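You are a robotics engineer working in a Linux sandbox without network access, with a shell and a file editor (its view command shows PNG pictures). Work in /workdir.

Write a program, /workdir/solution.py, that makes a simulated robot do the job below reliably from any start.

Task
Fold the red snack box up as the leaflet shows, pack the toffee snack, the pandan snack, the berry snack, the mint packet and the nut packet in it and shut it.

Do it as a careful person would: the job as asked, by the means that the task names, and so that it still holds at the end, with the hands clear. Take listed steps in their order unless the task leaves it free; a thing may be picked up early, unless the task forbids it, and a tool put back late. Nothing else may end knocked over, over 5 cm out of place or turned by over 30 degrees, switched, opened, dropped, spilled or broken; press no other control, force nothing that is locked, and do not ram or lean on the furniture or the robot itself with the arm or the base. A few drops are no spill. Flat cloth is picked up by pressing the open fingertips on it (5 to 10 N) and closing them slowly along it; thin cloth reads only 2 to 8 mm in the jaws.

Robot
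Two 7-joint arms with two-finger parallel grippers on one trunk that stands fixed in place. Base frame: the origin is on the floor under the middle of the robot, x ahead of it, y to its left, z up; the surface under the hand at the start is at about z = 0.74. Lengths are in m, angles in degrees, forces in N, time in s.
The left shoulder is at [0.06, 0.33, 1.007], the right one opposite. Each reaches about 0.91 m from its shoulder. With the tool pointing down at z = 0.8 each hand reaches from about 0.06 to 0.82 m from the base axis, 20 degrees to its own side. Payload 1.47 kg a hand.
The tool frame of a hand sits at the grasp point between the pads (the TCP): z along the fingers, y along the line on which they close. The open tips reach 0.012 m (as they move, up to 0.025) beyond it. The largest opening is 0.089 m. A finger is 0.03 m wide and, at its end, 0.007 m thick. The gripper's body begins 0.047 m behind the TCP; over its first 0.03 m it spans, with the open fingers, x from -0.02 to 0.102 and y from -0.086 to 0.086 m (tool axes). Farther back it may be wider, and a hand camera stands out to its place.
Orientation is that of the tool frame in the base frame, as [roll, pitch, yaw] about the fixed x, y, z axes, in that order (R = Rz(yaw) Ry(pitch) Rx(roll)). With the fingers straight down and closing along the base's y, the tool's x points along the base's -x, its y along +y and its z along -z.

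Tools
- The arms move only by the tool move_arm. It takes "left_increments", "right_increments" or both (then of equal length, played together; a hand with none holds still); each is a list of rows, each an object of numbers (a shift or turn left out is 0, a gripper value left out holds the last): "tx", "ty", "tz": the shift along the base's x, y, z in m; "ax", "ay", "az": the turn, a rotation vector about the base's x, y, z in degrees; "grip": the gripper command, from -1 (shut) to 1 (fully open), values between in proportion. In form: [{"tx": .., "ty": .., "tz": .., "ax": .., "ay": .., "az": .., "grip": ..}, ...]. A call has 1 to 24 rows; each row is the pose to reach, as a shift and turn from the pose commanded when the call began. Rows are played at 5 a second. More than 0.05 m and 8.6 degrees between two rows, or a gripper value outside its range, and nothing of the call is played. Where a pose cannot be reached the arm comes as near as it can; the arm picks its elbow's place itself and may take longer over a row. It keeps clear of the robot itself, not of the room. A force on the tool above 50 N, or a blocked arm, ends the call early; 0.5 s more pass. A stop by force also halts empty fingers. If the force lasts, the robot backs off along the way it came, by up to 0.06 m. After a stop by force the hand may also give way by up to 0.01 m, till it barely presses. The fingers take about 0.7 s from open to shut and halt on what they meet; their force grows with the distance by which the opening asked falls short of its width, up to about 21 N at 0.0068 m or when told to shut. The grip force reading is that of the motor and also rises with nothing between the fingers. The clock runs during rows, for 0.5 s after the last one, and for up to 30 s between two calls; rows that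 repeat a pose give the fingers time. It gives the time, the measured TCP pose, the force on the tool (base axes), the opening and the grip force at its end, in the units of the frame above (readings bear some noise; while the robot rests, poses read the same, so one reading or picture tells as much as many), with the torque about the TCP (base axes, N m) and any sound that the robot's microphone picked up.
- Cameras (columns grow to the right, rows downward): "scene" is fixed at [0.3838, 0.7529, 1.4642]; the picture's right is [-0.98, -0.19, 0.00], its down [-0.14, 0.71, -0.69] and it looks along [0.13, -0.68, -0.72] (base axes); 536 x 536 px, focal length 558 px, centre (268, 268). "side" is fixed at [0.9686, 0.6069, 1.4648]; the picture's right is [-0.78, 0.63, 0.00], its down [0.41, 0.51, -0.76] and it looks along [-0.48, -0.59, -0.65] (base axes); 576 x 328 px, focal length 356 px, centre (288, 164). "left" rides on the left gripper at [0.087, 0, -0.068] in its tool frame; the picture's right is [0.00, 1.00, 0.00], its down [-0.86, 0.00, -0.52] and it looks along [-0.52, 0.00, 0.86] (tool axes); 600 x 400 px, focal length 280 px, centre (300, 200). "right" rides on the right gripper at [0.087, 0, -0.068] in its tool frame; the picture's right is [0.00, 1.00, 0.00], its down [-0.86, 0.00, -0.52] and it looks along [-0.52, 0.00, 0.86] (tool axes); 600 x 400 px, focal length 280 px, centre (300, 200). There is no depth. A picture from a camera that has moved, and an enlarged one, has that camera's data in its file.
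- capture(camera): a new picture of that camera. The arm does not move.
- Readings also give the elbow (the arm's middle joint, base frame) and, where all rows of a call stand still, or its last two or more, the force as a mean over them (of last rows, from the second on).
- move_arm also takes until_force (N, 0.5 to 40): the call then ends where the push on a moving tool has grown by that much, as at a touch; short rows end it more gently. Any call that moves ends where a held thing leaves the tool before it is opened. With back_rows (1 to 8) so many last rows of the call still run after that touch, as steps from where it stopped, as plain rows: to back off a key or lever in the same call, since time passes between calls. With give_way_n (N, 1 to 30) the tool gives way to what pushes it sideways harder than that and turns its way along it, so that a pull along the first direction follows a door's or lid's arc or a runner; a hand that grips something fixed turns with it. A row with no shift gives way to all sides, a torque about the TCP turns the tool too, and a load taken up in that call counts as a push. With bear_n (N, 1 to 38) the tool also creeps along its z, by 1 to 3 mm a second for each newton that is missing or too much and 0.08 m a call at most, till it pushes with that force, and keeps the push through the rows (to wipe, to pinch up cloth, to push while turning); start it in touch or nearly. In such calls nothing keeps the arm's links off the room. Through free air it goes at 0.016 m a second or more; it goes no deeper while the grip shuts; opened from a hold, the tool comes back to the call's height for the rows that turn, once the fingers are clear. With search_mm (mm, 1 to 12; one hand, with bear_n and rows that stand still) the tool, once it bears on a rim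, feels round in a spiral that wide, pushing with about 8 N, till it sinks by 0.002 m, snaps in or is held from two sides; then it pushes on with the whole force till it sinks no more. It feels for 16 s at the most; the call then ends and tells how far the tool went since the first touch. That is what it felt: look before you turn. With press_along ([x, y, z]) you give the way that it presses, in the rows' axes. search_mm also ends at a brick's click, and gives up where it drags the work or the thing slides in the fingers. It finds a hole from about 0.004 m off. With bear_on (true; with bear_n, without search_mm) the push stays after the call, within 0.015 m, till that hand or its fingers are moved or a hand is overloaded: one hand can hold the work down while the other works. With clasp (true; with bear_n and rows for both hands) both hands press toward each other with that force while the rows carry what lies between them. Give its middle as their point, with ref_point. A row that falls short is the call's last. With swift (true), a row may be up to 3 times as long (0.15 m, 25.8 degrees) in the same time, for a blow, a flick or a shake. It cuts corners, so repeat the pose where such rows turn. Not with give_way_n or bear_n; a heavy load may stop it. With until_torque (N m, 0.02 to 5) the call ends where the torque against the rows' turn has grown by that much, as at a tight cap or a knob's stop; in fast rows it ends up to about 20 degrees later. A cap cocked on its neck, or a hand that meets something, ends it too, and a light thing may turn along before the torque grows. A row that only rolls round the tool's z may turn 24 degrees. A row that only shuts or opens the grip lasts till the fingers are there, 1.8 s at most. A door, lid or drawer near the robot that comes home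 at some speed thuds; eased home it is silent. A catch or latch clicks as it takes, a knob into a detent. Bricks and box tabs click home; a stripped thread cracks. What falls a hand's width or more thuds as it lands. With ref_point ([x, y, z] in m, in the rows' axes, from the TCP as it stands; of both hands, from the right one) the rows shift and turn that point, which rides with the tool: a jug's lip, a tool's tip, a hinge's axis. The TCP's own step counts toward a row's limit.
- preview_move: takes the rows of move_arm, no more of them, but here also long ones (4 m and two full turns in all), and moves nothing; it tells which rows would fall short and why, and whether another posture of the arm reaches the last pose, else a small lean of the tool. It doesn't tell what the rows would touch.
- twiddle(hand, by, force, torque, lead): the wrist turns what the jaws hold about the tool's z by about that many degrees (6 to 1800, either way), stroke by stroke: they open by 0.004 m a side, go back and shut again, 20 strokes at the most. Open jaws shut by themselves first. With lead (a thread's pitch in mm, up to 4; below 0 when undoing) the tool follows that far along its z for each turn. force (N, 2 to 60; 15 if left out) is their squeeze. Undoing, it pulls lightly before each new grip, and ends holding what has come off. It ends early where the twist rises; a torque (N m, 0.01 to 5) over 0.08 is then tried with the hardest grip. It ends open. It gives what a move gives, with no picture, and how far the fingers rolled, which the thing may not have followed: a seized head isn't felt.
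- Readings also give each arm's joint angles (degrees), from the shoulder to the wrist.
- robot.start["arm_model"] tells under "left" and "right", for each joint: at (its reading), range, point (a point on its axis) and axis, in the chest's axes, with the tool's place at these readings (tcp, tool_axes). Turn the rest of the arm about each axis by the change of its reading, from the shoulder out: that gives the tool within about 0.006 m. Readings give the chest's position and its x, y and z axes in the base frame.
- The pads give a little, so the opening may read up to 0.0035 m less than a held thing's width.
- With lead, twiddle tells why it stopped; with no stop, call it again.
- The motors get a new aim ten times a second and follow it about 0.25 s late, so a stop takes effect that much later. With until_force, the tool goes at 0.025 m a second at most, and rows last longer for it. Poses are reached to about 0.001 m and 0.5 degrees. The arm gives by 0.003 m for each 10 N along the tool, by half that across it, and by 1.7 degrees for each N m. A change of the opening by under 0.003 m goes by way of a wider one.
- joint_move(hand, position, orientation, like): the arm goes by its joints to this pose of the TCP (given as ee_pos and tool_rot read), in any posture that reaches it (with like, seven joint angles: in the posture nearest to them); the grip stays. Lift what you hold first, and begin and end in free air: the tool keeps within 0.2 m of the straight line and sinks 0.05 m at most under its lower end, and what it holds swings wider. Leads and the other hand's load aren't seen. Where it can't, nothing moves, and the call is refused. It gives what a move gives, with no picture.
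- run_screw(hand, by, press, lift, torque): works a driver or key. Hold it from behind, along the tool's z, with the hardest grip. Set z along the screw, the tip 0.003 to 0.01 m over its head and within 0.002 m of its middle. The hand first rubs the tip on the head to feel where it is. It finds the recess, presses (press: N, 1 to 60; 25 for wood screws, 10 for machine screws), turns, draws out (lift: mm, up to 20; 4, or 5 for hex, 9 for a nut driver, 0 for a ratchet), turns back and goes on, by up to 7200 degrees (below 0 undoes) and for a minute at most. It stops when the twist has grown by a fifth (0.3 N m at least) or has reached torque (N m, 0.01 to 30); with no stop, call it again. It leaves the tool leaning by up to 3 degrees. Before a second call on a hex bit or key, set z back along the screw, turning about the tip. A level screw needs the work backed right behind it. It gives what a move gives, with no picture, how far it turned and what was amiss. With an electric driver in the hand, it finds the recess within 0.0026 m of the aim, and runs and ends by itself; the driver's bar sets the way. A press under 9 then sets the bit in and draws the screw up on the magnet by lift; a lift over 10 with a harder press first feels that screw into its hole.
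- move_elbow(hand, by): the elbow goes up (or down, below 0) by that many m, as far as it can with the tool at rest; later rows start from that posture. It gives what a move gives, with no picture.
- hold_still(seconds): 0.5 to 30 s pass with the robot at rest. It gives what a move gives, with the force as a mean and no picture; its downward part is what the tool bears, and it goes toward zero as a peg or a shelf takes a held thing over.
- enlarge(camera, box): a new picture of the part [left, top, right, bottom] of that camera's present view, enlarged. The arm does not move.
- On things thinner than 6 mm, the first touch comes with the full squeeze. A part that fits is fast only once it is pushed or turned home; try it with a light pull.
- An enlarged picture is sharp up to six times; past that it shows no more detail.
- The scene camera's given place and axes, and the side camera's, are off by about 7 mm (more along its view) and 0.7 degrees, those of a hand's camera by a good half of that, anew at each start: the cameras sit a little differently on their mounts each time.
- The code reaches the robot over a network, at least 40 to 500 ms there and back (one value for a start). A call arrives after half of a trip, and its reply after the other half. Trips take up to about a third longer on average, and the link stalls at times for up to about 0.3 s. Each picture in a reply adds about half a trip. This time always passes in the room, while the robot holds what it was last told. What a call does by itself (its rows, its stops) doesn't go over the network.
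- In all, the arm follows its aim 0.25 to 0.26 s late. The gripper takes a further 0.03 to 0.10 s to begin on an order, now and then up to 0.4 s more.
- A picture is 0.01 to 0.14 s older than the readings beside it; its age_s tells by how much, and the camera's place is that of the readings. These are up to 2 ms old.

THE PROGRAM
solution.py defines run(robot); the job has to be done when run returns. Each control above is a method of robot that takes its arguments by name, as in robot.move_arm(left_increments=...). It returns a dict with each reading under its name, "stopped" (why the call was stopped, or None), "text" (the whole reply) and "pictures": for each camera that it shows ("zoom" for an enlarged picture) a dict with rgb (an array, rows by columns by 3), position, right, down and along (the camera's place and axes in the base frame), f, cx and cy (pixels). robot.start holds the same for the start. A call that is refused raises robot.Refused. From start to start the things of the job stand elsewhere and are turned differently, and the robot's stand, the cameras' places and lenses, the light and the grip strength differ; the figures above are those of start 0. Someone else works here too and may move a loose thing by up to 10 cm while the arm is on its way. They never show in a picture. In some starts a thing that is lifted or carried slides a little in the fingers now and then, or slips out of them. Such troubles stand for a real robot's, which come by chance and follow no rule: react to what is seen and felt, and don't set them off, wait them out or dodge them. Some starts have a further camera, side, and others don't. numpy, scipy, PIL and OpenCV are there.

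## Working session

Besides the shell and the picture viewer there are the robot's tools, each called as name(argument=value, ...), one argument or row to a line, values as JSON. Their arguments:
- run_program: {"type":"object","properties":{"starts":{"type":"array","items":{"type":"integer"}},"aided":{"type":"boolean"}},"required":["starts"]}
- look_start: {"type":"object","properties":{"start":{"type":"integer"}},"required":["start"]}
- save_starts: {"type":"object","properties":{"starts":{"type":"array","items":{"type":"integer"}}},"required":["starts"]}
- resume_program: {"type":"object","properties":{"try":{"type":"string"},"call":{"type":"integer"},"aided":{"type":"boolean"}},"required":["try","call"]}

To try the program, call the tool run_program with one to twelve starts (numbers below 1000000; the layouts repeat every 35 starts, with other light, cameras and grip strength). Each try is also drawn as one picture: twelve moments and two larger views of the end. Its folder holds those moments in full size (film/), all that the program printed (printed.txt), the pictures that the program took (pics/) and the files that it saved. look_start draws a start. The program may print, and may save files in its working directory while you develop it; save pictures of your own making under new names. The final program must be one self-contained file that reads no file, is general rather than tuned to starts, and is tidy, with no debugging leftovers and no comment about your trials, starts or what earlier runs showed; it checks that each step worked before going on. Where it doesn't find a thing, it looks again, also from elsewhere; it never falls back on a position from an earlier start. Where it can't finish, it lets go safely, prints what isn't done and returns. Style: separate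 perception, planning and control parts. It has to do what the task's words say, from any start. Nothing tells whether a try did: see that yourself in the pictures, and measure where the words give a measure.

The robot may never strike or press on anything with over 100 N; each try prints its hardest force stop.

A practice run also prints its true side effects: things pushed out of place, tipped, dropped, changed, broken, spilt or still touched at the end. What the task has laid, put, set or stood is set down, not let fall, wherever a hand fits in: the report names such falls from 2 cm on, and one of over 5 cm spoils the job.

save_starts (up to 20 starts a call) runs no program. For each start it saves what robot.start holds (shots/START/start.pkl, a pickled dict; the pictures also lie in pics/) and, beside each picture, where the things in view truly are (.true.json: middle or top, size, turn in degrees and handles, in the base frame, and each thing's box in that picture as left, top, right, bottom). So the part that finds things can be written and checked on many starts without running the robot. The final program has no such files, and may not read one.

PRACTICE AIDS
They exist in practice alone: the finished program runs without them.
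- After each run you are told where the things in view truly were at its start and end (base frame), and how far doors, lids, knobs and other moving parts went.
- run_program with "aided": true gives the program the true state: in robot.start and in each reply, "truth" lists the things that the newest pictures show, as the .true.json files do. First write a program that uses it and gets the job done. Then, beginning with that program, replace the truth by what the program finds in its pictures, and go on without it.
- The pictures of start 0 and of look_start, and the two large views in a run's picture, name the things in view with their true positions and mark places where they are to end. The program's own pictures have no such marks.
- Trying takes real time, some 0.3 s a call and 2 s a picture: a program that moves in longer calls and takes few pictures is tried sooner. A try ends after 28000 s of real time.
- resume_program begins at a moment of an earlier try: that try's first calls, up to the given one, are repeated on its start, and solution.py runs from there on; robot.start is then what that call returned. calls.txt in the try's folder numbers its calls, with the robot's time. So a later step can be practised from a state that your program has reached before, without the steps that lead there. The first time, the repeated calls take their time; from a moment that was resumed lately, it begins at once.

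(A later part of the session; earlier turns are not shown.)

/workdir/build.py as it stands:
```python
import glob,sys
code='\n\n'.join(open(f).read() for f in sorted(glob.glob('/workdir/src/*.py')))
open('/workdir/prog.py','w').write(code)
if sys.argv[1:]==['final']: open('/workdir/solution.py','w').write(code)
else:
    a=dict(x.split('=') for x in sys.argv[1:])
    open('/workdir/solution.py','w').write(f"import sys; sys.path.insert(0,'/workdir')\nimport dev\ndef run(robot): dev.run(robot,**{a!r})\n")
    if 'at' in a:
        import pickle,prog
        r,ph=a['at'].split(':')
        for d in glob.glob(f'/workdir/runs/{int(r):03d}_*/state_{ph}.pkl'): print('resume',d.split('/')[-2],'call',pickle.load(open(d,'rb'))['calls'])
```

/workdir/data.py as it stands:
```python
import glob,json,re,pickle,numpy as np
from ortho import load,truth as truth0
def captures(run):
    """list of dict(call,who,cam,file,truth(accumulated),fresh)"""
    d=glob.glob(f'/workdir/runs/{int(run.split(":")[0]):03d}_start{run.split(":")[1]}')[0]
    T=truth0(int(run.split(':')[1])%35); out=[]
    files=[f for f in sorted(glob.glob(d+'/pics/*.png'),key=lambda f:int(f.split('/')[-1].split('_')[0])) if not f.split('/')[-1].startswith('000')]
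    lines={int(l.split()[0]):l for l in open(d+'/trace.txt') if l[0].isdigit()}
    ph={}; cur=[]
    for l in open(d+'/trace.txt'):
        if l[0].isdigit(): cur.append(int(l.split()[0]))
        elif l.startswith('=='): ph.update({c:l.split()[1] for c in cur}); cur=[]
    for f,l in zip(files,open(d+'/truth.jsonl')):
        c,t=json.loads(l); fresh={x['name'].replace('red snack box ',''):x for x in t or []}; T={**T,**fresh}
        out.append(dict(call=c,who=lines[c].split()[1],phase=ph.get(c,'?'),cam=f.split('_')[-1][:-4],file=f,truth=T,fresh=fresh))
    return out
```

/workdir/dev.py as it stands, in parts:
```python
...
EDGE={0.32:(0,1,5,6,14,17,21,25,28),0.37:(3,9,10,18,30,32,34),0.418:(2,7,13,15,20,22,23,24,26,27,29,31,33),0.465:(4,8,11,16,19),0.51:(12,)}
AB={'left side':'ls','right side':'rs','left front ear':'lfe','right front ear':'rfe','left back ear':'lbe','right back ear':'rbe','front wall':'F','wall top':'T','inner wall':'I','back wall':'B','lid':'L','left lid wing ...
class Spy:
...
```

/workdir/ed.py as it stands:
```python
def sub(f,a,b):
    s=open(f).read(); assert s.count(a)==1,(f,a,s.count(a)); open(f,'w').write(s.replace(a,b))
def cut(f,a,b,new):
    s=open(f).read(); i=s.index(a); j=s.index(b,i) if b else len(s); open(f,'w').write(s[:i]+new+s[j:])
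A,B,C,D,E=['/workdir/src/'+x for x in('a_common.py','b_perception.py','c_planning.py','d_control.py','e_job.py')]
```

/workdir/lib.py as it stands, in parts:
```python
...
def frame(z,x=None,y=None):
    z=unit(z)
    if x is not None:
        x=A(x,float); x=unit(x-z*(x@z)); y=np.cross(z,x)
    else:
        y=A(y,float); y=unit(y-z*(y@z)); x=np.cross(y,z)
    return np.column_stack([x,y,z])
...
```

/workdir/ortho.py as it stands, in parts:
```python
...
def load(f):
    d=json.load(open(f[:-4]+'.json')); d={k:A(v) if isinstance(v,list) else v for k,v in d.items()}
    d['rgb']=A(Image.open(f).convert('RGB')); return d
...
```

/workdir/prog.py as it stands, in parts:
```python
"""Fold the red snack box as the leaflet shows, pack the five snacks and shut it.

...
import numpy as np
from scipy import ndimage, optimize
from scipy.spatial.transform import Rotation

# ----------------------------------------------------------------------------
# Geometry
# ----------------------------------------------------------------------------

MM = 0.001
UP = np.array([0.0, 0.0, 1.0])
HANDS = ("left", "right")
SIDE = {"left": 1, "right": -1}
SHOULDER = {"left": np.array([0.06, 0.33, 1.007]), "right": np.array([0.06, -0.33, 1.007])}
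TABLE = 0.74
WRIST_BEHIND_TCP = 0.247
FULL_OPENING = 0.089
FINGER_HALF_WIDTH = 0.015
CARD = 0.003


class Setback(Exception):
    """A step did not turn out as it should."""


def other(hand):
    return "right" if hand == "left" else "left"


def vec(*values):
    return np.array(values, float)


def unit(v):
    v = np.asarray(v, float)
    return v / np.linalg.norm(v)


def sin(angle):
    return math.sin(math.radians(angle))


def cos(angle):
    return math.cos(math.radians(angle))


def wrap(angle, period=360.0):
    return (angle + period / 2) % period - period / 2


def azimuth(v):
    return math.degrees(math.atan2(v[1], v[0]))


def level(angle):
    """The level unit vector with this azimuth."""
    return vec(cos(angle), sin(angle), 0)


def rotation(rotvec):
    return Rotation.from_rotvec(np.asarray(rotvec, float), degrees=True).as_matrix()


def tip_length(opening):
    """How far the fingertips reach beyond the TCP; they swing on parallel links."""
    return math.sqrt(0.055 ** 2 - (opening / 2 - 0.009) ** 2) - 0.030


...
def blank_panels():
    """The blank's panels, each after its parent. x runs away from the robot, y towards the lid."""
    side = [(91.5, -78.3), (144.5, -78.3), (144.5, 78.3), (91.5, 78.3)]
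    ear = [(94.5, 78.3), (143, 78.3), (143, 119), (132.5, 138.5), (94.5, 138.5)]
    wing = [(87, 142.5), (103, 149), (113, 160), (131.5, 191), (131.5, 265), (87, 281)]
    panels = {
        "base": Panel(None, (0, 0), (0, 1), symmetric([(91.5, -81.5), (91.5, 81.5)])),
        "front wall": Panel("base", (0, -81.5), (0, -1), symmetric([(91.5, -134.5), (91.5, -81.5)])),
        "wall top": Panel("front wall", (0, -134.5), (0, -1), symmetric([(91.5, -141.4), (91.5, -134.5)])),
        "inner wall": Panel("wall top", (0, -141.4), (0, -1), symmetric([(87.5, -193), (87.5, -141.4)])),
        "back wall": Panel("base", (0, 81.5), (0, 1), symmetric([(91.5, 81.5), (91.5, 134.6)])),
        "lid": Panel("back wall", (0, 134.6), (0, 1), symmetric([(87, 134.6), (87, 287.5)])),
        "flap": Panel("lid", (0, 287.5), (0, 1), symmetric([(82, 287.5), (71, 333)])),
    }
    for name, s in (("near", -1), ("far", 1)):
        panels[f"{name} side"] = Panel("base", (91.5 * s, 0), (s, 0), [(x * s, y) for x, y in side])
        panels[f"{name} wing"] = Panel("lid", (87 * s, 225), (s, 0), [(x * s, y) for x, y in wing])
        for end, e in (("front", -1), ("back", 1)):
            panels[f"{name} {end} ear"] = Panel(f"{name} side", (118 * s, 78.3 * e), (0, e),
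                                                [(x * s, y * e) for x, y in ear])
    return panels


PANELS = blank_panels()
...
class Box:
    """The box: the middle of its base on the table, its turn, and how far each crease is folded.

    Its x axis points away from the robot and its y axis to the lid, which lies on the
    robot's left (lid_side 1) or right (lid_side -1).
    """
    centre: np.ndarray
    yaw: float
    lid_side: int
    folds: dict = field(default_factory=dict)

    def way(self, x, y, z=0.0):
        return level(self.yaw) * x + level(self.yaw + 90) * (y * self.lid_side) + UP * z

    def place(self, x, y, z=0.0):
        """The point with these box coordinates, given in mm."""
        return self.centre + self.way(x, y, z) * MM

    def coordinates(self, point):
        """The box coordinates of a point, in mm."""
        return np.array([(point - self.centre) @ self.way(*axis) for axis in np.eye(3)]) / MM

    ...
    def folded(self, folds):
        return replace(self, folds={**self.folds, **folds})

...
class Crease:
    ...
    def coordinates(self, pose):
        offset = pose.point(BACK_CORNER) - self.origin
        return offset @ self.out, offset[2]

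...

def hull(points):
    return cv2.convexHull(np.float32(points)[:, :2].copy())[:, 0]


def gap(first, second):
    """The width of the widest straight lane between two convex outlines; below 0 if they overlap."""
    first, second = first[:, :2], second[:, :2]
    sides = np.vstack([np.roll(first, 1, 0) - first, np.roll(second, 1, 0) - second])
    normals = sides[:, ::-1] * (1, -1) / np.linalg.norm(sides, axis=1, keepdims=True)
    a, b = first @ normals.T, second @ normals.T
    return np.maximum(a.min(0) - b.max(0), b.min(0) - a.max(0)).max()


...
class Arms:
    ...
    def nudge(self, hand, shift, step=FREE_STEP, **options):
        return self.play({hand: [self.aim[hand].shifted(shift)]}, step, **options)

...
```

View /workdir/pics/a.jpg

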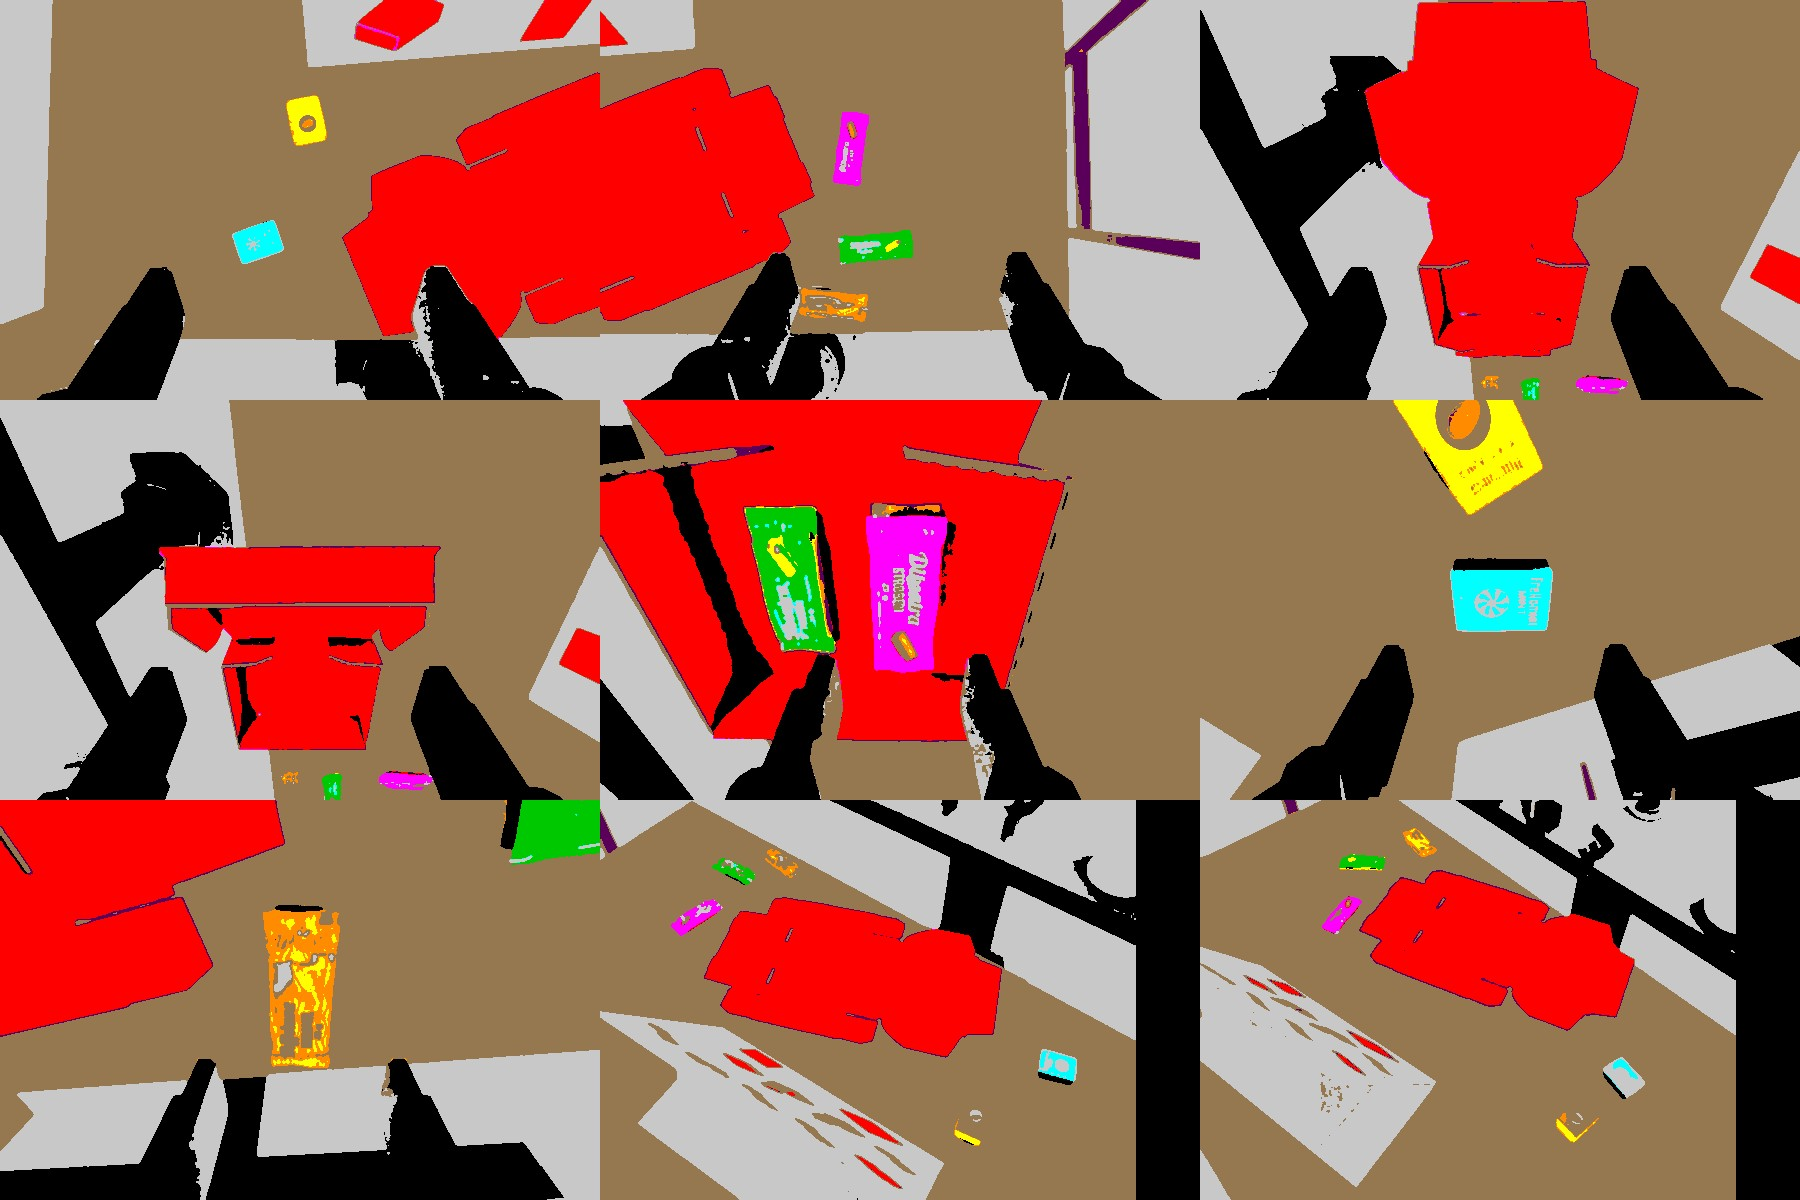

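```bash
cd /workdir && python - <<'E'
from ed import *
sub(A,'''    Its x axis points away from the robot and its y axis to the lid, which lies on the
    robot's left (lid_side 1) or right (lid_side -1).
    """''','''    Its x axis points away from the robot and its y axis to the lid, which lies on the
    robot's left (lid_side 1) or right (lid_side -1). A tipped box rests on its back wall
    and lid, with the tray in the air; its middle is then counted as if it lay flat.
    """''')
sub(A,'''    folds: dict = field(default_factory=dict)
''','''    folds: dict = field(default_factory=lambda: dict.fromkeys(PANELS, 0.0))
    tipped: bool = False
''')
open(B,'w').write('''# ----------------------------------------------------------------------------
# Perception
# ----------------------------------------------------------------------------

# Hues are log(red / green) and log(green / blue), less those of the table's wood.
HUES = {
    "table": (0.0, 0.0), "grey": (-0.29, -0.39), "card": (0.64, -0.26), "brown": (0.45, 0.08),
    "toffee snack": (0.17, 0.32), "pandan snack": (-0.47, 0.37), "berry snack": (0.44, -0.62),
    "mint packet": (-0.62, -0.32), "nut packet": (0.03, 0.54),
}
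LABELS = [*HUES, "print", "dark", "unseen"]
LOOKS_ALIKE = {"toffee snack": "nut packet", "nut packet": "toffee snack"}

# How far a camera may sit off its given place: a shift along and a turn about its own axes.
MOUNT_ERRORS = {"left": (0.004, 0.004, 0.005, 0.4, 0.4, 0.4), "right": (0.004, 0.004, 0.005, 0.4, 0.4, 0.4),
                "scene": (0.007, 0.007, 0.012, 0.7, 0.7, 0.7)}
CAMERAS = tuple(MOUNT_ERRORS)


def hues(rgb):
    logs = np.log(rgb + 6)
    return logs[..., :2] - logs[..., 1:]


def wood_hue(picture):
    """The table's hue as a camera renders it."""
    hue = hues(cv2.blur(picture["rgb"].astype(np.float32), (5, 5)))[::3, ::3]
    wooden = np.all(np.abs(hue - (0.28, 0.40)) < 0.22, axis=-1)
    return np.median(hue[wooden], axis=0) if wooden.mean() > 0.02 else vec(0.28, 0.40)


def label_pixels(rgb, wood):
    """For each pixel, the index in LABELS of what it shows."""
    smooth = cv2.GaussianBlur(rgb, (0, 0), 0.8)
    hue = hues(smooth) - np.float32(wood)
    labels = np.argmin([(hue[..., 0] - u) ** 2 + (hue[..., 1] - v) ** 2 for u, v in HUES.values()], axis=0)
    brightness, green = smooth.max(axis=-1), np.log(smooth[..., 1] + 6)
    contrast = cv2.morphologyEx(green, cv2.MORPH_GRADIENT, np.ones((3, 3), np.uint8))
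    labels[(labels == LABELS.index("table")) & (contrast > 0.2)] = LABELS.index("print")
    labels[(brightness < 20) | (labels == LABELS.index("grey")) & (brightness < 60)] = LABELS.index("dark")
    return labels.astype(np.uint8)


def worth(labels, values, rest=0.0):
    """Labels turned into numbers; unseen places count for nothing."""
    return np.float32([values.get(label, 0.0 if label == "unseen" else rest) for label in LABELS])[labels]


class View:
    """A picture, what its pixels show and where its camera stands."""

    def __init__(self, camera, picture, wood, offset):
        rgb = picture["rgb"].astype(np.float32)
        self.camera = camera
        self.labels = label_pixels(rgb, wood)
        self.redness = cv2.GaussianBlur(rgb[..., 0] - math.exp(wood[0] + 0.2) * rgb[..., 1], (0, 0), 0.7)
        self.focal = picture["f"]
        self.middle = vec(picture["cx"], picture["cy"]) - 0.5
        self.given = np.array(picture["position"]), np.column_stack([picture[k] for k in ("right", "down", "along")])
        self.mount(offset)

    def mount(self, offset):
        position, axes = self.given
        self.position, self.axes = position + axes @ offset[:3], axes @ rotation(offset[3:])

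    def local(self, points):
        return (points - self.position) @ self.axes

    def project(self, points):
        local = self.local(points)
        return self.middle + self.focal * local[..., :2] / np.maximum(local[..., 2:], 0.01)

    def rays(self, pixels):
        """The ways through pixels, scaled to one metre of depth."""
        return np.column_stack([(pixels - self.middle) / self.focal, np.ones(len(pixels))]) @ self.axes.T

    def labels_at(self, pixels):
        column, row = np.moveaxis(np.rint(pixels).astype(int), -1, 0)
        height, width = self.labels.shape
        inside = (column >= 0) & (column < width) & (row >= 0) & (row < height)
        return np.where(inside, self.labels[row.clip(0, height - 1), column.clip(0, width - 1)], LABELS.index("unseen"))

    def sees(self, points):
        return self.labels_at(self.project(points))

    def silhouette(self, outlines):
        """A mask of the pixels that convex outlines cover."""
        mask = np.zeros(self.labels.shape, np.uint8)
        for outline in outlines:
            cv2.fillConvexPoly(mask, np.rint(self.project(outline) * 8).astype(np.int32), 1, shift=3)
        return mask


def grid(*ranges):
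    return np.stack(np.meshgrid(*ranges, indexing="ij"), axis=-1)


# -- the box --

class CardModel:
    """The panels as thin convex sheets, with points along their rims."""

    SPACING = 0.008

    def __init__(self):
        self.names = list(PANELS)
        self.parents = [self.names.index(panel.parent or "base") for panel in PANELS.values()]
        self.creases = np.array([(*panel.crease, 0) for panel in PANELS.values()]) * MM
        self.hinges = np.cross([(*panel.out, 0) for panel in PANELS.values()], UP)
        self.outlines = [hull(np.array(panel.outline) * MM) for panel in PANELS.values()]
        self.bounds = np.zeros((len(PANELS), max(map(len, self.outlines)), 3))
        rim = []
        for index, outline in enumerate(self.outlines):
            for side, (start, end) in enumerate(zip(outline, np.roll(outline, -1, axis=0))):
                out = unit((end - start)[::-1] * (1, -1))
                self.bounds[index, side] = *out, -out @ start
                count = round(np.linalg.norm(end - start) / self.SPACING)
                rim += [(index, *(start + (end - start) * (i + 0.5) / count), *out) for i in range(count)]
        rim = np.array(rim)
        self.owner, self.rim, self.out = rim[:, 0].astype(int), rim[:, 1:3], rim[:, 3:]
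        self.cut = ~self.within((self.rim + self.out * MM)[None]).any(axis=0)

    def within(self, points):
        """For each sheet, whether points in its plane lie on it."""
        return (points @ self.bounds[:, :, :2].transpose(0, 2, 1) + self.bounds[:, None, :, 2]).max(axis=-1) <= 0

    def family(self, names):
        """The indices of these panels and of all that hang on them."""
        members = [self.names.index(name) for name in names]
        for index, parent in enumerate(self.parents):
            members += [index] * (parent in members)
        return members

    def frames(self, box):
        """For each sheet, the matrix that takes the flat blank's mid-plane to its place."""
        turns = rotation(self.hinges * [[box.folds[name]] for name in self.names])
        frames = np.tile(np.eye(4), (len(turns), 1, 1))
        frames[:, :3, :3], frames[:, :3, 3] = turns, self.creases - np.einsum("nij,nj->ni", turns, self.creases)
        root = np.eye(4)
        root[:3] = np.column_stack([box.way(1, 0), box.way(0, 1), UP, box.centre + UP * CARD / 2])
        frames[0] = root @ np.linalg.inv(frames[self.names.index("back wall")]) if box.tipped else root
        for index in range(1, len(frames)):
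            frames[index] = frames[self.parents[index]] @ frames[index]
        return frames[:, :3]

    def corners(self, box):
        return [outline @ frame[:, :2].T + frame[:, 3] for outline, frame in zip(self.outlines, self.frames(box))]

    def rim_points(self, frames, chosen, height, beyond=0.0):
        flat = self.rim[chosen] + beyond
        return np.einsum("nij,nj->ni", frames[self.owner[chosen]], np.column_stack([flat, height, np.ones(len(flat))]))

    def depths(self, frames, view, pixels):
        """The depth at which the ray through each pixel first meets a sheet."""
        origins = np.einsum("ni,nij->nj", view.position - frames[:, :, 3], frames[:, :, :3])[:, None]
        rays = view.rays(pixels) @ frames[:, :, :3]
        depths = -origins[..., 2] / np.where(np.abs(rays[..., 2]) < 1e-9, 1e-9, rays[..., 2])
        met = self.within(origins[..., :2] + depths[..., None] * rays[..., :2]) & (depths > 0)
        return np.where(met, depths, np.inf).min(axis=0)

    def visible_rim(self, frames, view, panels):
        """The rim points where red should end in a view: against the room, or at the card's pale cut edge.

        Gives their indices, their heights over the mid-plane, their pixels and the way out of the red.
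        """
        chosen = np.flatnonzero(np.isin(self.owner, panels))
        facing = np.sign(np.einsum("ni,ni->n", view.position - frames[:, :, 3], frames[:, :, 2]))
        height = facing[self.owner[chosen]] * CARD / 2
        out = self.out[chosen] * MM
        points = self.rim_points(frames, chosen, height)
        pixels, depth = view.project(points), view.local(points)[:, 2]
        along, outward, behind = (view.project(self.rim_points(frames, chosen, *where)) - pixels for where in
                                  ((height, out[:, ::-1] * (1, -1)), (height, out), (-height, 0.0)))
        normals = along[:, ::-1] * (1, -1) / (np.linalg.norm(along, axis=1, keepdims=True) + 1e-9)
        normals *= np.sign(np.sum(normals * outward, axis=1, keepdims=True))
        inner, outer = (self.depths(frames, view, pixels + reach * normals) for reach in (-2, 4))
        pale = self.cut[chosen] & (np.sum(behind * normals, axis=1) > 1.5) & (outer > depth + 0.012)
        shown = (depth > 0.03) & (inner > depth - 0.008) & np.isfinite(inner) & (np.isinf(outer) | pale)
        return chosen[shown], height[shown], pixels[shown], normals[shown]


MODEL = CardModel()


def card_edges(view, pixels, normals, reach):
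    """How far along each normal the red ends, within a reach in pixels; NaN where it does not."""
    ways = np.arange(-math.ceil(reach) - 3, math.ceil(reach) + 4)
    lines = pixels[:, None] + ways[:, None] * normals[:, None]
    labels = view.labels_at(lines)
    redness = ndimage.map_coordinates(view.redness, [lines[..., 1], lines[..., 0]], order=1, mode="nearest")
    fall = redness[:, 1:-3] - redness[:, 3:-1]
    red = labels == LABELS.index("card")
    open_ground = ~red & (labels < LABELS.index("dark"))
    ends = red[:, :-6] & red[:, 1:-5] & (open_ground[:, 4:-2] | open_ground[:, 5:-1])
    ends &= (fall[:, 1:-1] >= fall[:, :-2]) & (fall[:, 1:-1] > fall[:, 2:]) & (fall[:, 1:-1] > 5)
    best = np.argmin(np.where(ends, np.abs(ways[3:-3]), np.inf), axis=1)
    rows = np.arange(len(best))
    before, peak, after = (fall[rows, best + i] for i in range(3))
    refined = ways[3:-3][best] + (before - after) / np.minimum(2 * (before - 2 * peak + after), -1e-6)
    return np.where(ends[rows, best], refined, np.nan)


def adjusted(box, change, free):
    """The box shifted, turned and with the free creases bent by a vector of changes."""
    bent = {name: box.folds[name] + angle for name, angle in zip(free, change[3:])}
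    return replace(box.folded(bent), centre=box.centre + vec(*change[:2], 0), yaw=box.yaw + change[2])


def edge_equations(box, free, view, reach):
    """The misses of the model's edges in a view, in units of their noise, and how box and mount change them."""
    frames = MODEL.frames(box)
    chosen, height, pixels, normals = MODEL.visible_rim(frames, view, range(len(PANELS)))
    points = MODEL.rim_points(frames, chosen, height)
    local = view.local(points)
    scale = view.focal / local[:, 2]
    misses = card_edges(view, pixels, normals, np.clip(reach * np.median(scale) if len(scale) else 0, 2, 30))
    noise = np.hypot(0.7, max(0.0007, reach / 6) * scale)
    slopes = np.column_stack([normals, -np.sum(normals * local[:, :2], axis=1) / local[:, 2]]) * (scale / noise)[:, None]
    nudges = np.diag([1e-4, 1e-4] + [0.05] * (1 + len(free)))
    by_box = [np.sum((MODEL.rim_points(MODEL.frames(adjusted(box, nudge, free)), chosen, height) - points)
                     @ view.axes * slopes, axis=1) / nudge.sum() for nudge in nudges]
    by_mount = np.column_stack([-slopes, np.radians(np.cross(slopes, local))])
    found = np.isfinite(misses)
    return (misses / noise)[found], np.column_stack(by_box)[found], by_mount[found]


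@dataclass(frozen=True)
class Mounts:
    """What is known of the cameras' offsets on their mounts: the best guess and its inverse covariance."""
    offsets: np.ndarray = field(default_factory=lambda: np.zeros(6 * len(CAMERAS)))
    certainty: np.ndarray = field(default_factory=lambda: np.diag(np.concatenate(list(MOUNT_ERRORS.values())) ** -2.0))

    @staticmethod
    def part(camera):
        return slice(6 * CAMERAS.index(camera), 6 * CAMERAS.index(camera) + 6)


def fit_box(box, free, views, mounts, reaches=(0.014, 0.009, 0.005, 0.003, 0.003)):
    """Fit the box's place, its free creases and the cameras' offsets to the edges in some views."""
    count = 3 + len(free)
    prior = linalg.block_diag(np.diag(vec(0.01, 0.01, 4, *[5] * len(free)) ** -2), mounts.certainty)
    change = np.zeros(len(prior))
    for reach in reaches:
        normal, pull = prior.copy(), -prior @ change
        for view in views:
            part = mounts.part(view.camera)
            view.mount((mounts.offsets + change[count:])[part])
            misses, by_box, by_mount = edge_equations(adjusted(box, change, free), free, view, reach)
            slopes = np.zeros((len(misses), len(prior)))
            slopes[:, :count], slopes[:, count:][:, part] = by_box, by_mount
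            weighted = slopes.T * 0.25 / (1 + (misses / 1.5) ** 2)
            normal += weighted @ slopes
            pull += weighted @ misses
        change += np.linalg.solve(normal, pull)
    learnt = Mounts(mounts.offsets + change[count:], np.linalg.inv(np.linalg.inv(normal)[count:, count:]))
    for view in views:
        view.mount(learnt.offsets[mounts.part(view.camera)])
    return adjusted(box, change, free), learnt


def rim_support(box, views, panels):
    """How many of the rim points that should show are seen, and how many are missing."""
    frames, seen, missing = MODEL.frames(box), 0, 0
    for view in views:
        _, _, pixels, normals = MODEL.visible_rim(frames, view, panels)
        found = np.isfinite(card_edges(view, pixels, normals, 2))
        hidden = (view.labels_at(pixels + 3 * normals) >= LABELS.index("dark"))
        seen, missing = seen + found.sum(), missing + (~found & ~hidden).sum()
    return seen, missing


def card_evidence(labels):
    return worth(labels, {"card": 1.0, "dark": 0.0}, -1.0)


def likeliest(boxes, views, moved):
    """Of boxes that differ in some panels, the one whose outline and cut edges the views bear out best."""
    evidence = [card_evidence(view.labels) for view in views]
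    panels = MODEL.family(moved)

    def score(box):
        corners = MODEL.corners(box)
        seen, missing = rim_support(box, views, panels)
        covered = sum(cv2.mean(each * view.silhouette(corners))[0] * each.size for each, view in zip(evidence, views))
        return covered + 30 * (seen - 0.5 * missing)

    return max(boxes, key=score)


def search_box(boxes, views, span, step):
    """Of boxes shifted on a grid, the one that puts the most of its surface on red."""
    shifts = grid(*[np.arange(-span, span + step / 2, step)] * 2, [0]).reshape(-1, 1, 3)
    chosen = np.arange(0, len(MODEL.rim), 5)
    best, best_score = None, -np.inf
    for box in boxes:
        points = MODEL.rim_points(MODEL.frames(box), chosen, np.zeros(len(chosen)), -MODEL.out[chosen] * step / 2)
        scores = sum(card_evidence(view.sees(points + shifts)).sum(axis=1) for view in views)
        if scores.max() > best_score:
            best, best_score = replace(box, centre=box.centre + shifts[scores.argmax(), 0]), scores.max()
    return best


def middle_of_red(views):
    """The place on the table round which the views agree on the most red."""
    places = grid(np.arange(0.2, 1.0, 0.01), np.arange(-0.6, 0.6, 0.01), [TABLE])[:, :, 0]
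    red = ndimage.gaussian_filter(sum(card_evidence(view.sees(places)) for view in views).clip(0), 9)
    return places[np.unravel_index(red.argmax(), red.shape)]
''')
sub(A,'from scipy import ndimage, optimize','from scipy import linalg, ndimage')
cut(C,'def hull(points):','def gap(','')
sub(A,'def tip_length(opening):','''def hull(points):
    """The convex outline of points as seen from above, anticlockwise."""
    return cv2.convexHull(np.float32(points)[:, :2].copy())[:, 0].astype(float)


def tip_length(opening):''')
E
python build.py
cat > vt.py <<'E'
"""offline vision helpers"""
import data,pickle,time,numpy as np,cv2,importlib,sys
import prog; from prog import *
from ortho import load,truth as truth0
from PIL import Image
def truebox(T,side=None):
    t=T['red snack box']; side=1 if abs(t['yaw'])<90 else -1
    yaw=wrap(t['yaw'],180); c=vec(*t['centre'][:2],0.74); tipped=t['tilt']>5
    if tipped:
        b=T['back wall']; yaw=wrap(azimuth(b['axis']),180); c=vec(*b['pivot'][:2],0.74)-level(yaw+90)*side*0.0815
    else:
        ax=[wrap(azimuth(T[n]['axis']),180) for n in('back wall','front wall') if n in T]
        ax=[a for a in ax if abs(a-yaw)<0.9]
    n,f=('left','right')[::side]; F=dict.fromkeys(PANELS,0.0)
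    for k in PANELS:
        tn={'flap':'lid flap'}.get(k,k.replace('wing','lid wing').replace('near',n).replace('far',f))
        if tn in T and 'now' in T[tn]: F[k]=T[tn]['now']
    return Box(c,yaw,side,F,tipped)
def looks(run):
    """groups of consecutive captures"""
    out=[]
    for c in data.captures(run):
        if out and out[-1][-1]['call']==c['call']-1: out[-1].append(c)
        else: out.append([c])
    return out
def startpics(run):
    import glob
    d=glob.glob(f'/workdir/runs/{int(run.split(":")[0]):03d}_start{run.split(":")[1]}')[0]
    return {c:load(f'{d}/pics/000_{c}.png') for c in CAMERAS}
def draw(view,box,rgb,sc=2):
    im=cv2.resize(rgb,None,fx=sc,fy=sc,interpolation=cv2.INTER_CUBIC)
    _,_,px,n=MODEL.visible_rim(MODEL.frames(box),view,range(len(PANELS))); m=card_edges(view,px,n,3)
    for p,q,d in zip(px,n,m):
        cv2.circle(im,tuple(int(v) for v in np.rint((p+.5)*sc-.5)),1,(0,255,0) if abs(d)<1.2 else (255,255,0) if np.isfinite(d) else (0,128,255),-1)
    return im
def err(b,t): d=t.coordinates(b.centre); return f'({d[0]:5.1f},{d[1]:5.1f},{b.yaw-t.yaw:4.1f})'
E
cat > t.py <<'E'
from vt import *
for run in sys.argv[1:]:
    P=startpics(run); wood={c:wood_hue(P[c]) for c in P}; M=Mounts(); T=truebox(truth0(int(run.split(':')[1])%35))
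    t0=time.time(); V=[View(c,P[c],wood[c],np.zeros(6)) for c in P]; t1=time.time()
    mid=middle_of_red(V)
    cands=[Box(mid-level(y+90)*s*0.06,y,s) for s in(1,-1) for y in range(-90,90,6)]
    b=search_box(cands,V,0.06,0.012); t2=time.time(); e0=err(b,T)
    b,M=fit_box(b,(),V,M,(0.025,0.018,0.012,0.008,0.005,0.003,0.003)); t3=time.time()
    print(run,b.lid_side==T.lid_side,e0,err(b,T),rim_support(b,V,range(15)),np.round([t1-t0,t2-t1,t3-t2],2))
    for L in looks(run)[1:3]:
        V=[View(c['cam'],load(c['file']),wood[c['cam']],M.offsets[M.part(c['cam'])]) for c in L]
        b,M=fit_box(b,(),V,M); print('   ',err(b,T),rim_support(b,V,range(15)))
    print('   ',(M.offsets.reshape(3,6)*[1000,1000,1000,1,1,1]).round(1).tolist(), (np.sqrt(np.diag(np.linalg.inv(M.certainty)))[:6]*[1000,1000,1000,1,1,1]).round(2))
Image.fromarray(np.hstack([draw(v,b,load(c['file'])['rgb']) for v,c in zip(V[:2],L)])[:,300:2100]).save('pics/a.jpg',quality=90)
E
python t.py 60:5 60:10 60:13 60:17 60:30 60:7
```

```text
60:5 True ( -5.5, -6.8, 2.0) (  1.4, -0.8,-0.5) (np.int64(366), np.int64(4)) [0.13 0.18 0.09]
    ( -0.5,  0.4,-0.4) (np.int64(578), np.int64(41))
    ( -0.9,  0.3,-0.4) (np.int64(633), np.int64(15))
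    [[-1.2, -5.8, 1.4, 0.3, -0.1, -0.5], [1.7, -0.2, -9.4, -0.2, 0.1, 0.1], [-2.3, -2.0, 7.2, -0.1, -0.3, 0.4]] [0.64 0.8  0.36 0.1  0.08 0.07]
60:10 False ( 13.8,139.4, 4.0) (  5.6,138.7, 2.0) (np.int64(212), np.int64(348)) [0.1 0.2 0.1]
    (  4.6,138.8, 2.6) (np.int64(197), np.int64(411))
    (  4.7,138.9, 2.5) (np.int64(202), np.int64(431))
    [[0.7, 0.1, 3.1, 0.2, -0.0, -0.0], [-0.5, -0.7, -0.7, 0.1, -0.2, -0.2], [3.5, 2.4, 10.8, 0.2, -0.3, -1.4]] [1.31 1.54 0.67 0.18 0.15 0.15]
60:13 True ( -3.9, 16.1, 2.0) ( -1.7,  3.6, 0.5) (np.int64(557), np.int64(23)) [0.09 0.17 0.08]
    ( -1.4, -2.0, 0.1) (np.int64(609), np.int64(22))
    ( -1.5, -1.8, 0.3) (np.int64(664), np.int64(25))
    [[-3.3, -1.7, -7.6, -0.2, 0.5, 0.3], [-3.2, 1.7, -7.7, 0.0, -0.1, 0.3], [-6.3, -1.5, 0.4, -0.6, 0.1, 0.5]] [0.67 0.68 0.28 0.08 0.07 0.07]
60:17 True ( -7.3,  2.1, 2.0) ( -5.0, -0.7,-0.4) (np.int64(486), np.int64(23)) [0.09 0.17 0.08]
    ( -0.3, -0.8,-0.3) (np.int64(552), np.int64(35))
    ( -0.5, -1.1,-0.3) (np.int64(411), np.int64(220))
    [[0.7, 4.2, 1.9, -0.1, -0.0, -0.3], [4.0, 1.4, 3.0, -0.3, 0.2, 0.3], [2.9, -7.7, 2.7, -0.6, 0.7, -0.3]] [0.69 0.7  0.3  0.09 0.08 0.06]
60:30 True ( -1.7,  0.5, 3.0) ( -0.0, -0.3,-0.5) (np.int64(506), np.int64(18)) [0.08 0.16 0.08]
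    (  1.6, -1.2,-0.6) (np.int64(536), np.int64(90))
    (  1.6, -1.0,-0.6) (np.int64(608), np.int64(27))
    [[-1.8, -2.6, 3.0, 0.1, -0.0, 0.3], [-0.2, -1.4, 6.2, 0.1, -0.4, -0.1], [-4.3, -13.8, 8.6, 0.1, 0.1, -1.1]] [0.6  0.66 0.27 0.09 0.07 0.06]
60:7 True (  5.2,-14.9, 2.0) (  1.4, -2.6, 0.4) (np.int64(566), np.int64(17)) [0.08 0.16 0.07]
    ( -0.7,  0.9, 0.3) (np.int64(608), np.int64(13))
    ( -0.8,  0.5, 0.3) (np.int64(622), np.int64(13))
    [[1.3, -2.3, 5.9, 0.2, -0.1, 0.2], [1.3, 0.3, -10.8, -0.0, 0.1, 0.1], [6.2, -7.9, 4.9, -0.1, -0.3, 0.1]] [0.68 0.83 0.36 0.1  0.08 0.06]
```

```bash
cd /workdir && cat > t.py <<'E'
from vt import *
ims=[]
for run in sys.argv[1:]:
    P=startpics(run); wood={c:wood_hue(P[c]) for c in P}; M=Mounts(); T=truebox(truth0(int(run.split(':')[1])%35))
    V=[View(c,P[c],wood[c],np.zeros(6)) for c in P]
    mid=middle_of_red(V); res=[]
    for s in(1,-1):
        b=search_box([Box(mid-level(y+90)*s*0.06,y,s) for y in range(-90,90,6)],V,0.06,0.012)
        b,m=fit_box(b,(),V,M,(0.025,0.018,0.012,0.008,0.005,0.003,0.003)); res.append((rim_support(b,V,range(15))[0],b,m))
    _,b,M=max(res,key=lambda r:r[0])
    print(run,b.lid_side==T.lid_side,err(b,T),[int(r[0]) for r in res])
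    for L in looks(run)[1:3]:
        V=[View(c['cam'],load(c['file']),wood[c['cam']],M.offsets[M.part(c['cam'])]) for c in L]
        b,M=fit_box(b,(),V,M); print('   ',err(b,T),[tuple(map(int,rim_support(b,[v],range(15)))) for v in V])
    ims.append(np.hstack([cv2.resize(draw(v,b,load(c['file'])['rgb']),(900,600)) for v,c in zip(V[:2],L)]))
Image.fromarray(np.vstack(ims)).save('pics/a.jpg',quality=90)
E
python t.py 60:10 60:17
```

```text
60:10 True ( -0.5, -1.9, 0.4) [212, 536]
    ( -0.1, -0.3, 0.2) [(186, 3), (215, 7), (166, 31)]
    (  0.2,  0.1, 0.1) [(148, 3), (88, 2), (158, 52), (159, 51)]
60:17 True ( -5.0, -0.7,-0.4) [486, 190]
    ( -0.3, -0.8,-0.3) [(191, 6), (186, 2), (175, 27)]
    ( -0.5, -1.1,-0.3) [(120, 1), (84, 4), (104, 107), (103, 108)]
```

View /workdir/pics/a.jpg

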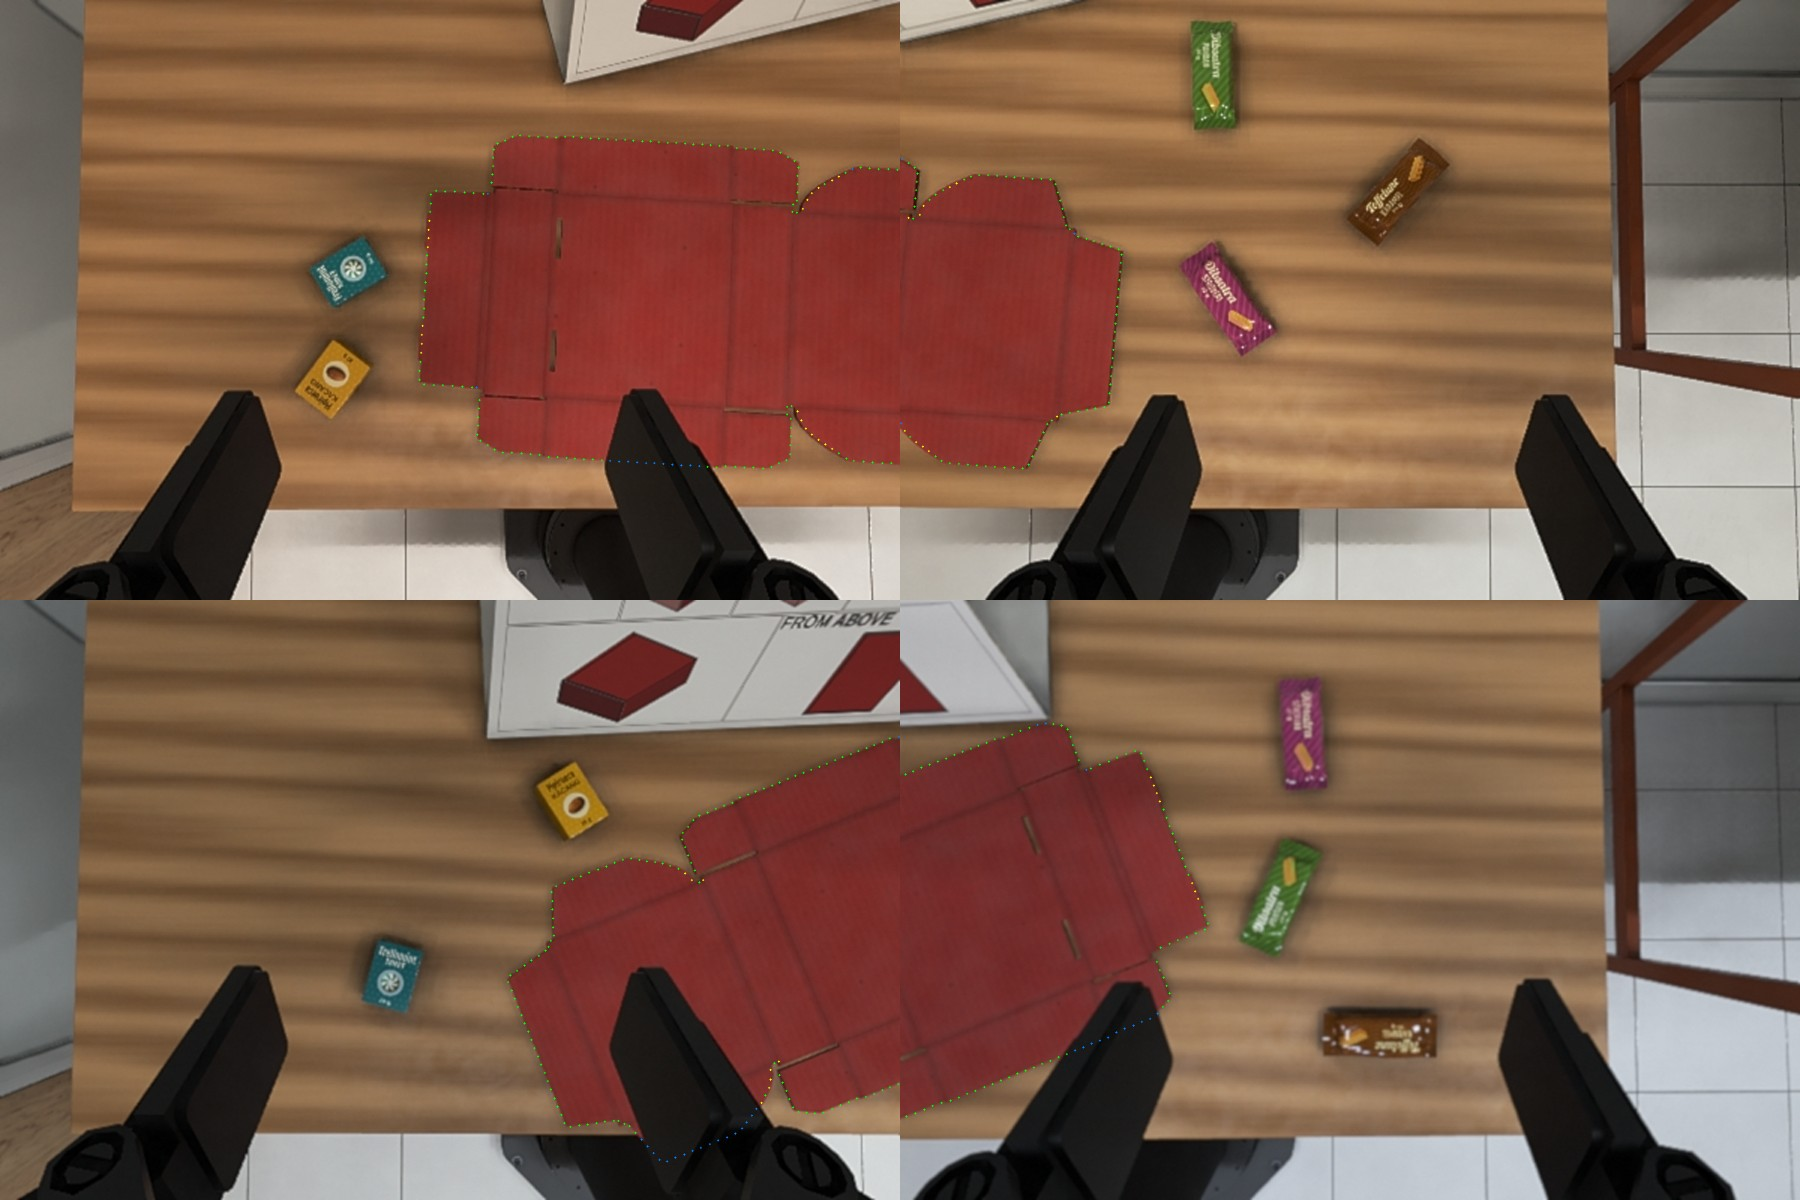

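```bash
cd /workdir && cat >> vt.py <<'E'
def calibrated(run):
    P=startpics(run); wood={c:wood_hue(P[c]) for c in P}; M=Mounts(); T=truebox(truth0(int(run.split(':')[1])%35))
    V=[View(c,P[c],wood[c],np.zeros(6)) for c in P]
    b,M=fit_box(T,(),V,M,(0.025,0.018,0.012,0.008,0.005,0.003,0.003))
    mk=lambda L:[View(c['cam'],load(c['file']),wood[c['cam']],M.offsets[M.part(c['cam'])]) for c in list({c['cam']:c for c in L}.values())]
    for L in looks(run)[1:3]: b,M=fit_box(b,(),mk(L),M)
    return b,M,mk
E
cat > t.py <<'E'
from vt import *
R=[[] for _ in MODEL.rim]
for run in '60:5 60:7 60:10 60:13 60:17 60:30'.split():
    b,M,mk=calibrated(run)
    for L in looks(run)[1:3]:
        for v in mk(L)[:2]:
            fr=MODEL.frames(b); ch,h,px,n=MODEL.visible_rim(fr,v,range(15)); m=card_edges(v,px,n,5)
            per=np.sum((v.project(MODEL.rim_points(fr,ch,h,MODEL.out[ch]*MM))-px)*n,1)
            for i,d,p in zip(ch,m,per):
                if np.isfinite(d) and p>.55: R[i].append(d/p)
for k,name in enumerate(MODEL.names):
    if name.startswith('near'): continue
    print(name,' '.join(f'({MODEL.rim[i][0]*1000:.0f},{MODEL.rim[i][1]*1000:.0f}){np.median(R[i]):+.1f}' for i in np.flatnonzero(MODEL.owner==k)[::1 if 'wing' in name or 'inner' in name else 2] if len(R[i])>3 and MODEL.rim[i][0]>0))
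E
python t.py
```

```text
base 
front wall 
wall top (91,-138)-2.6
inner wall (87,-189)-1.2 (87,-180)-0.8 (87,-171)-0.2 (87,-163)+0.3 (87,-154)+0.7 (87,-146)+1.2 (4,-193)-0.6 (12,-193)-0.6 (20,-193)-0.7 (28,-193)-0.5 (36,-193)+2.1 (44,-193)+2.4 (52,-193)+2.4 (60,-193)+2.4 (68,-193)+0.2 (76,-193)-0.6 (84,-193)-0.6
back wall 
lid (87,139)+1.1 (87,283)+0.9
flap (81,291)+0.3 (77,306)+0.1 (74,322)-0.2 (67,333)-0.1 (51,333)-0.0 (36,333)-0.1 (20,333)-0.1 (4,333)-0.0
far side (145,-67)+0.1 (145,-51)+0.2 (145,-35)+0.2 (145,-20)+0.3 (145,-4)+0.3 (145,12)+0.2 (145,27)+0.2 (145,43)+0.1 (145,59)+0.1 (145,74)-0.1
far wing (91,144)+1.4 (99,147)+1.5 (105,152)+1.3 (110,157)+1.4 (115,163)+1.3 (119,169)+1.6 (122,175)+1.7 (126,182)+1.3 (130,188)+0.7 (132,195)+0.5 (132,203)+0.5 (132,212)+0.4 (132,220)+0.5 (132,228)+0.5 (132,236)+0.5 (132,244)+0.4 (132,253)+0.4 (132,261)+0.2 (128,266)-0.4 (120,269)-0.2 (113,272)+0.1 (106,274)+0.5 (98,277)+0.7 (91,280)+0.9
far front ear (98,-139)-0.3 (113,-139)-0.3 (129,-139)-0.4 (138,-129)-0.3 (143,-115)-0.1 (143,-99)-0.1 (143,-82)-0.2
far back ear (143,82)-0.4 (143,99)-0.4 (143,115)-0.2 (138,129)+0.1 (129,139)+1.3 (113,139)+1.3 (98,139)+1.0
```

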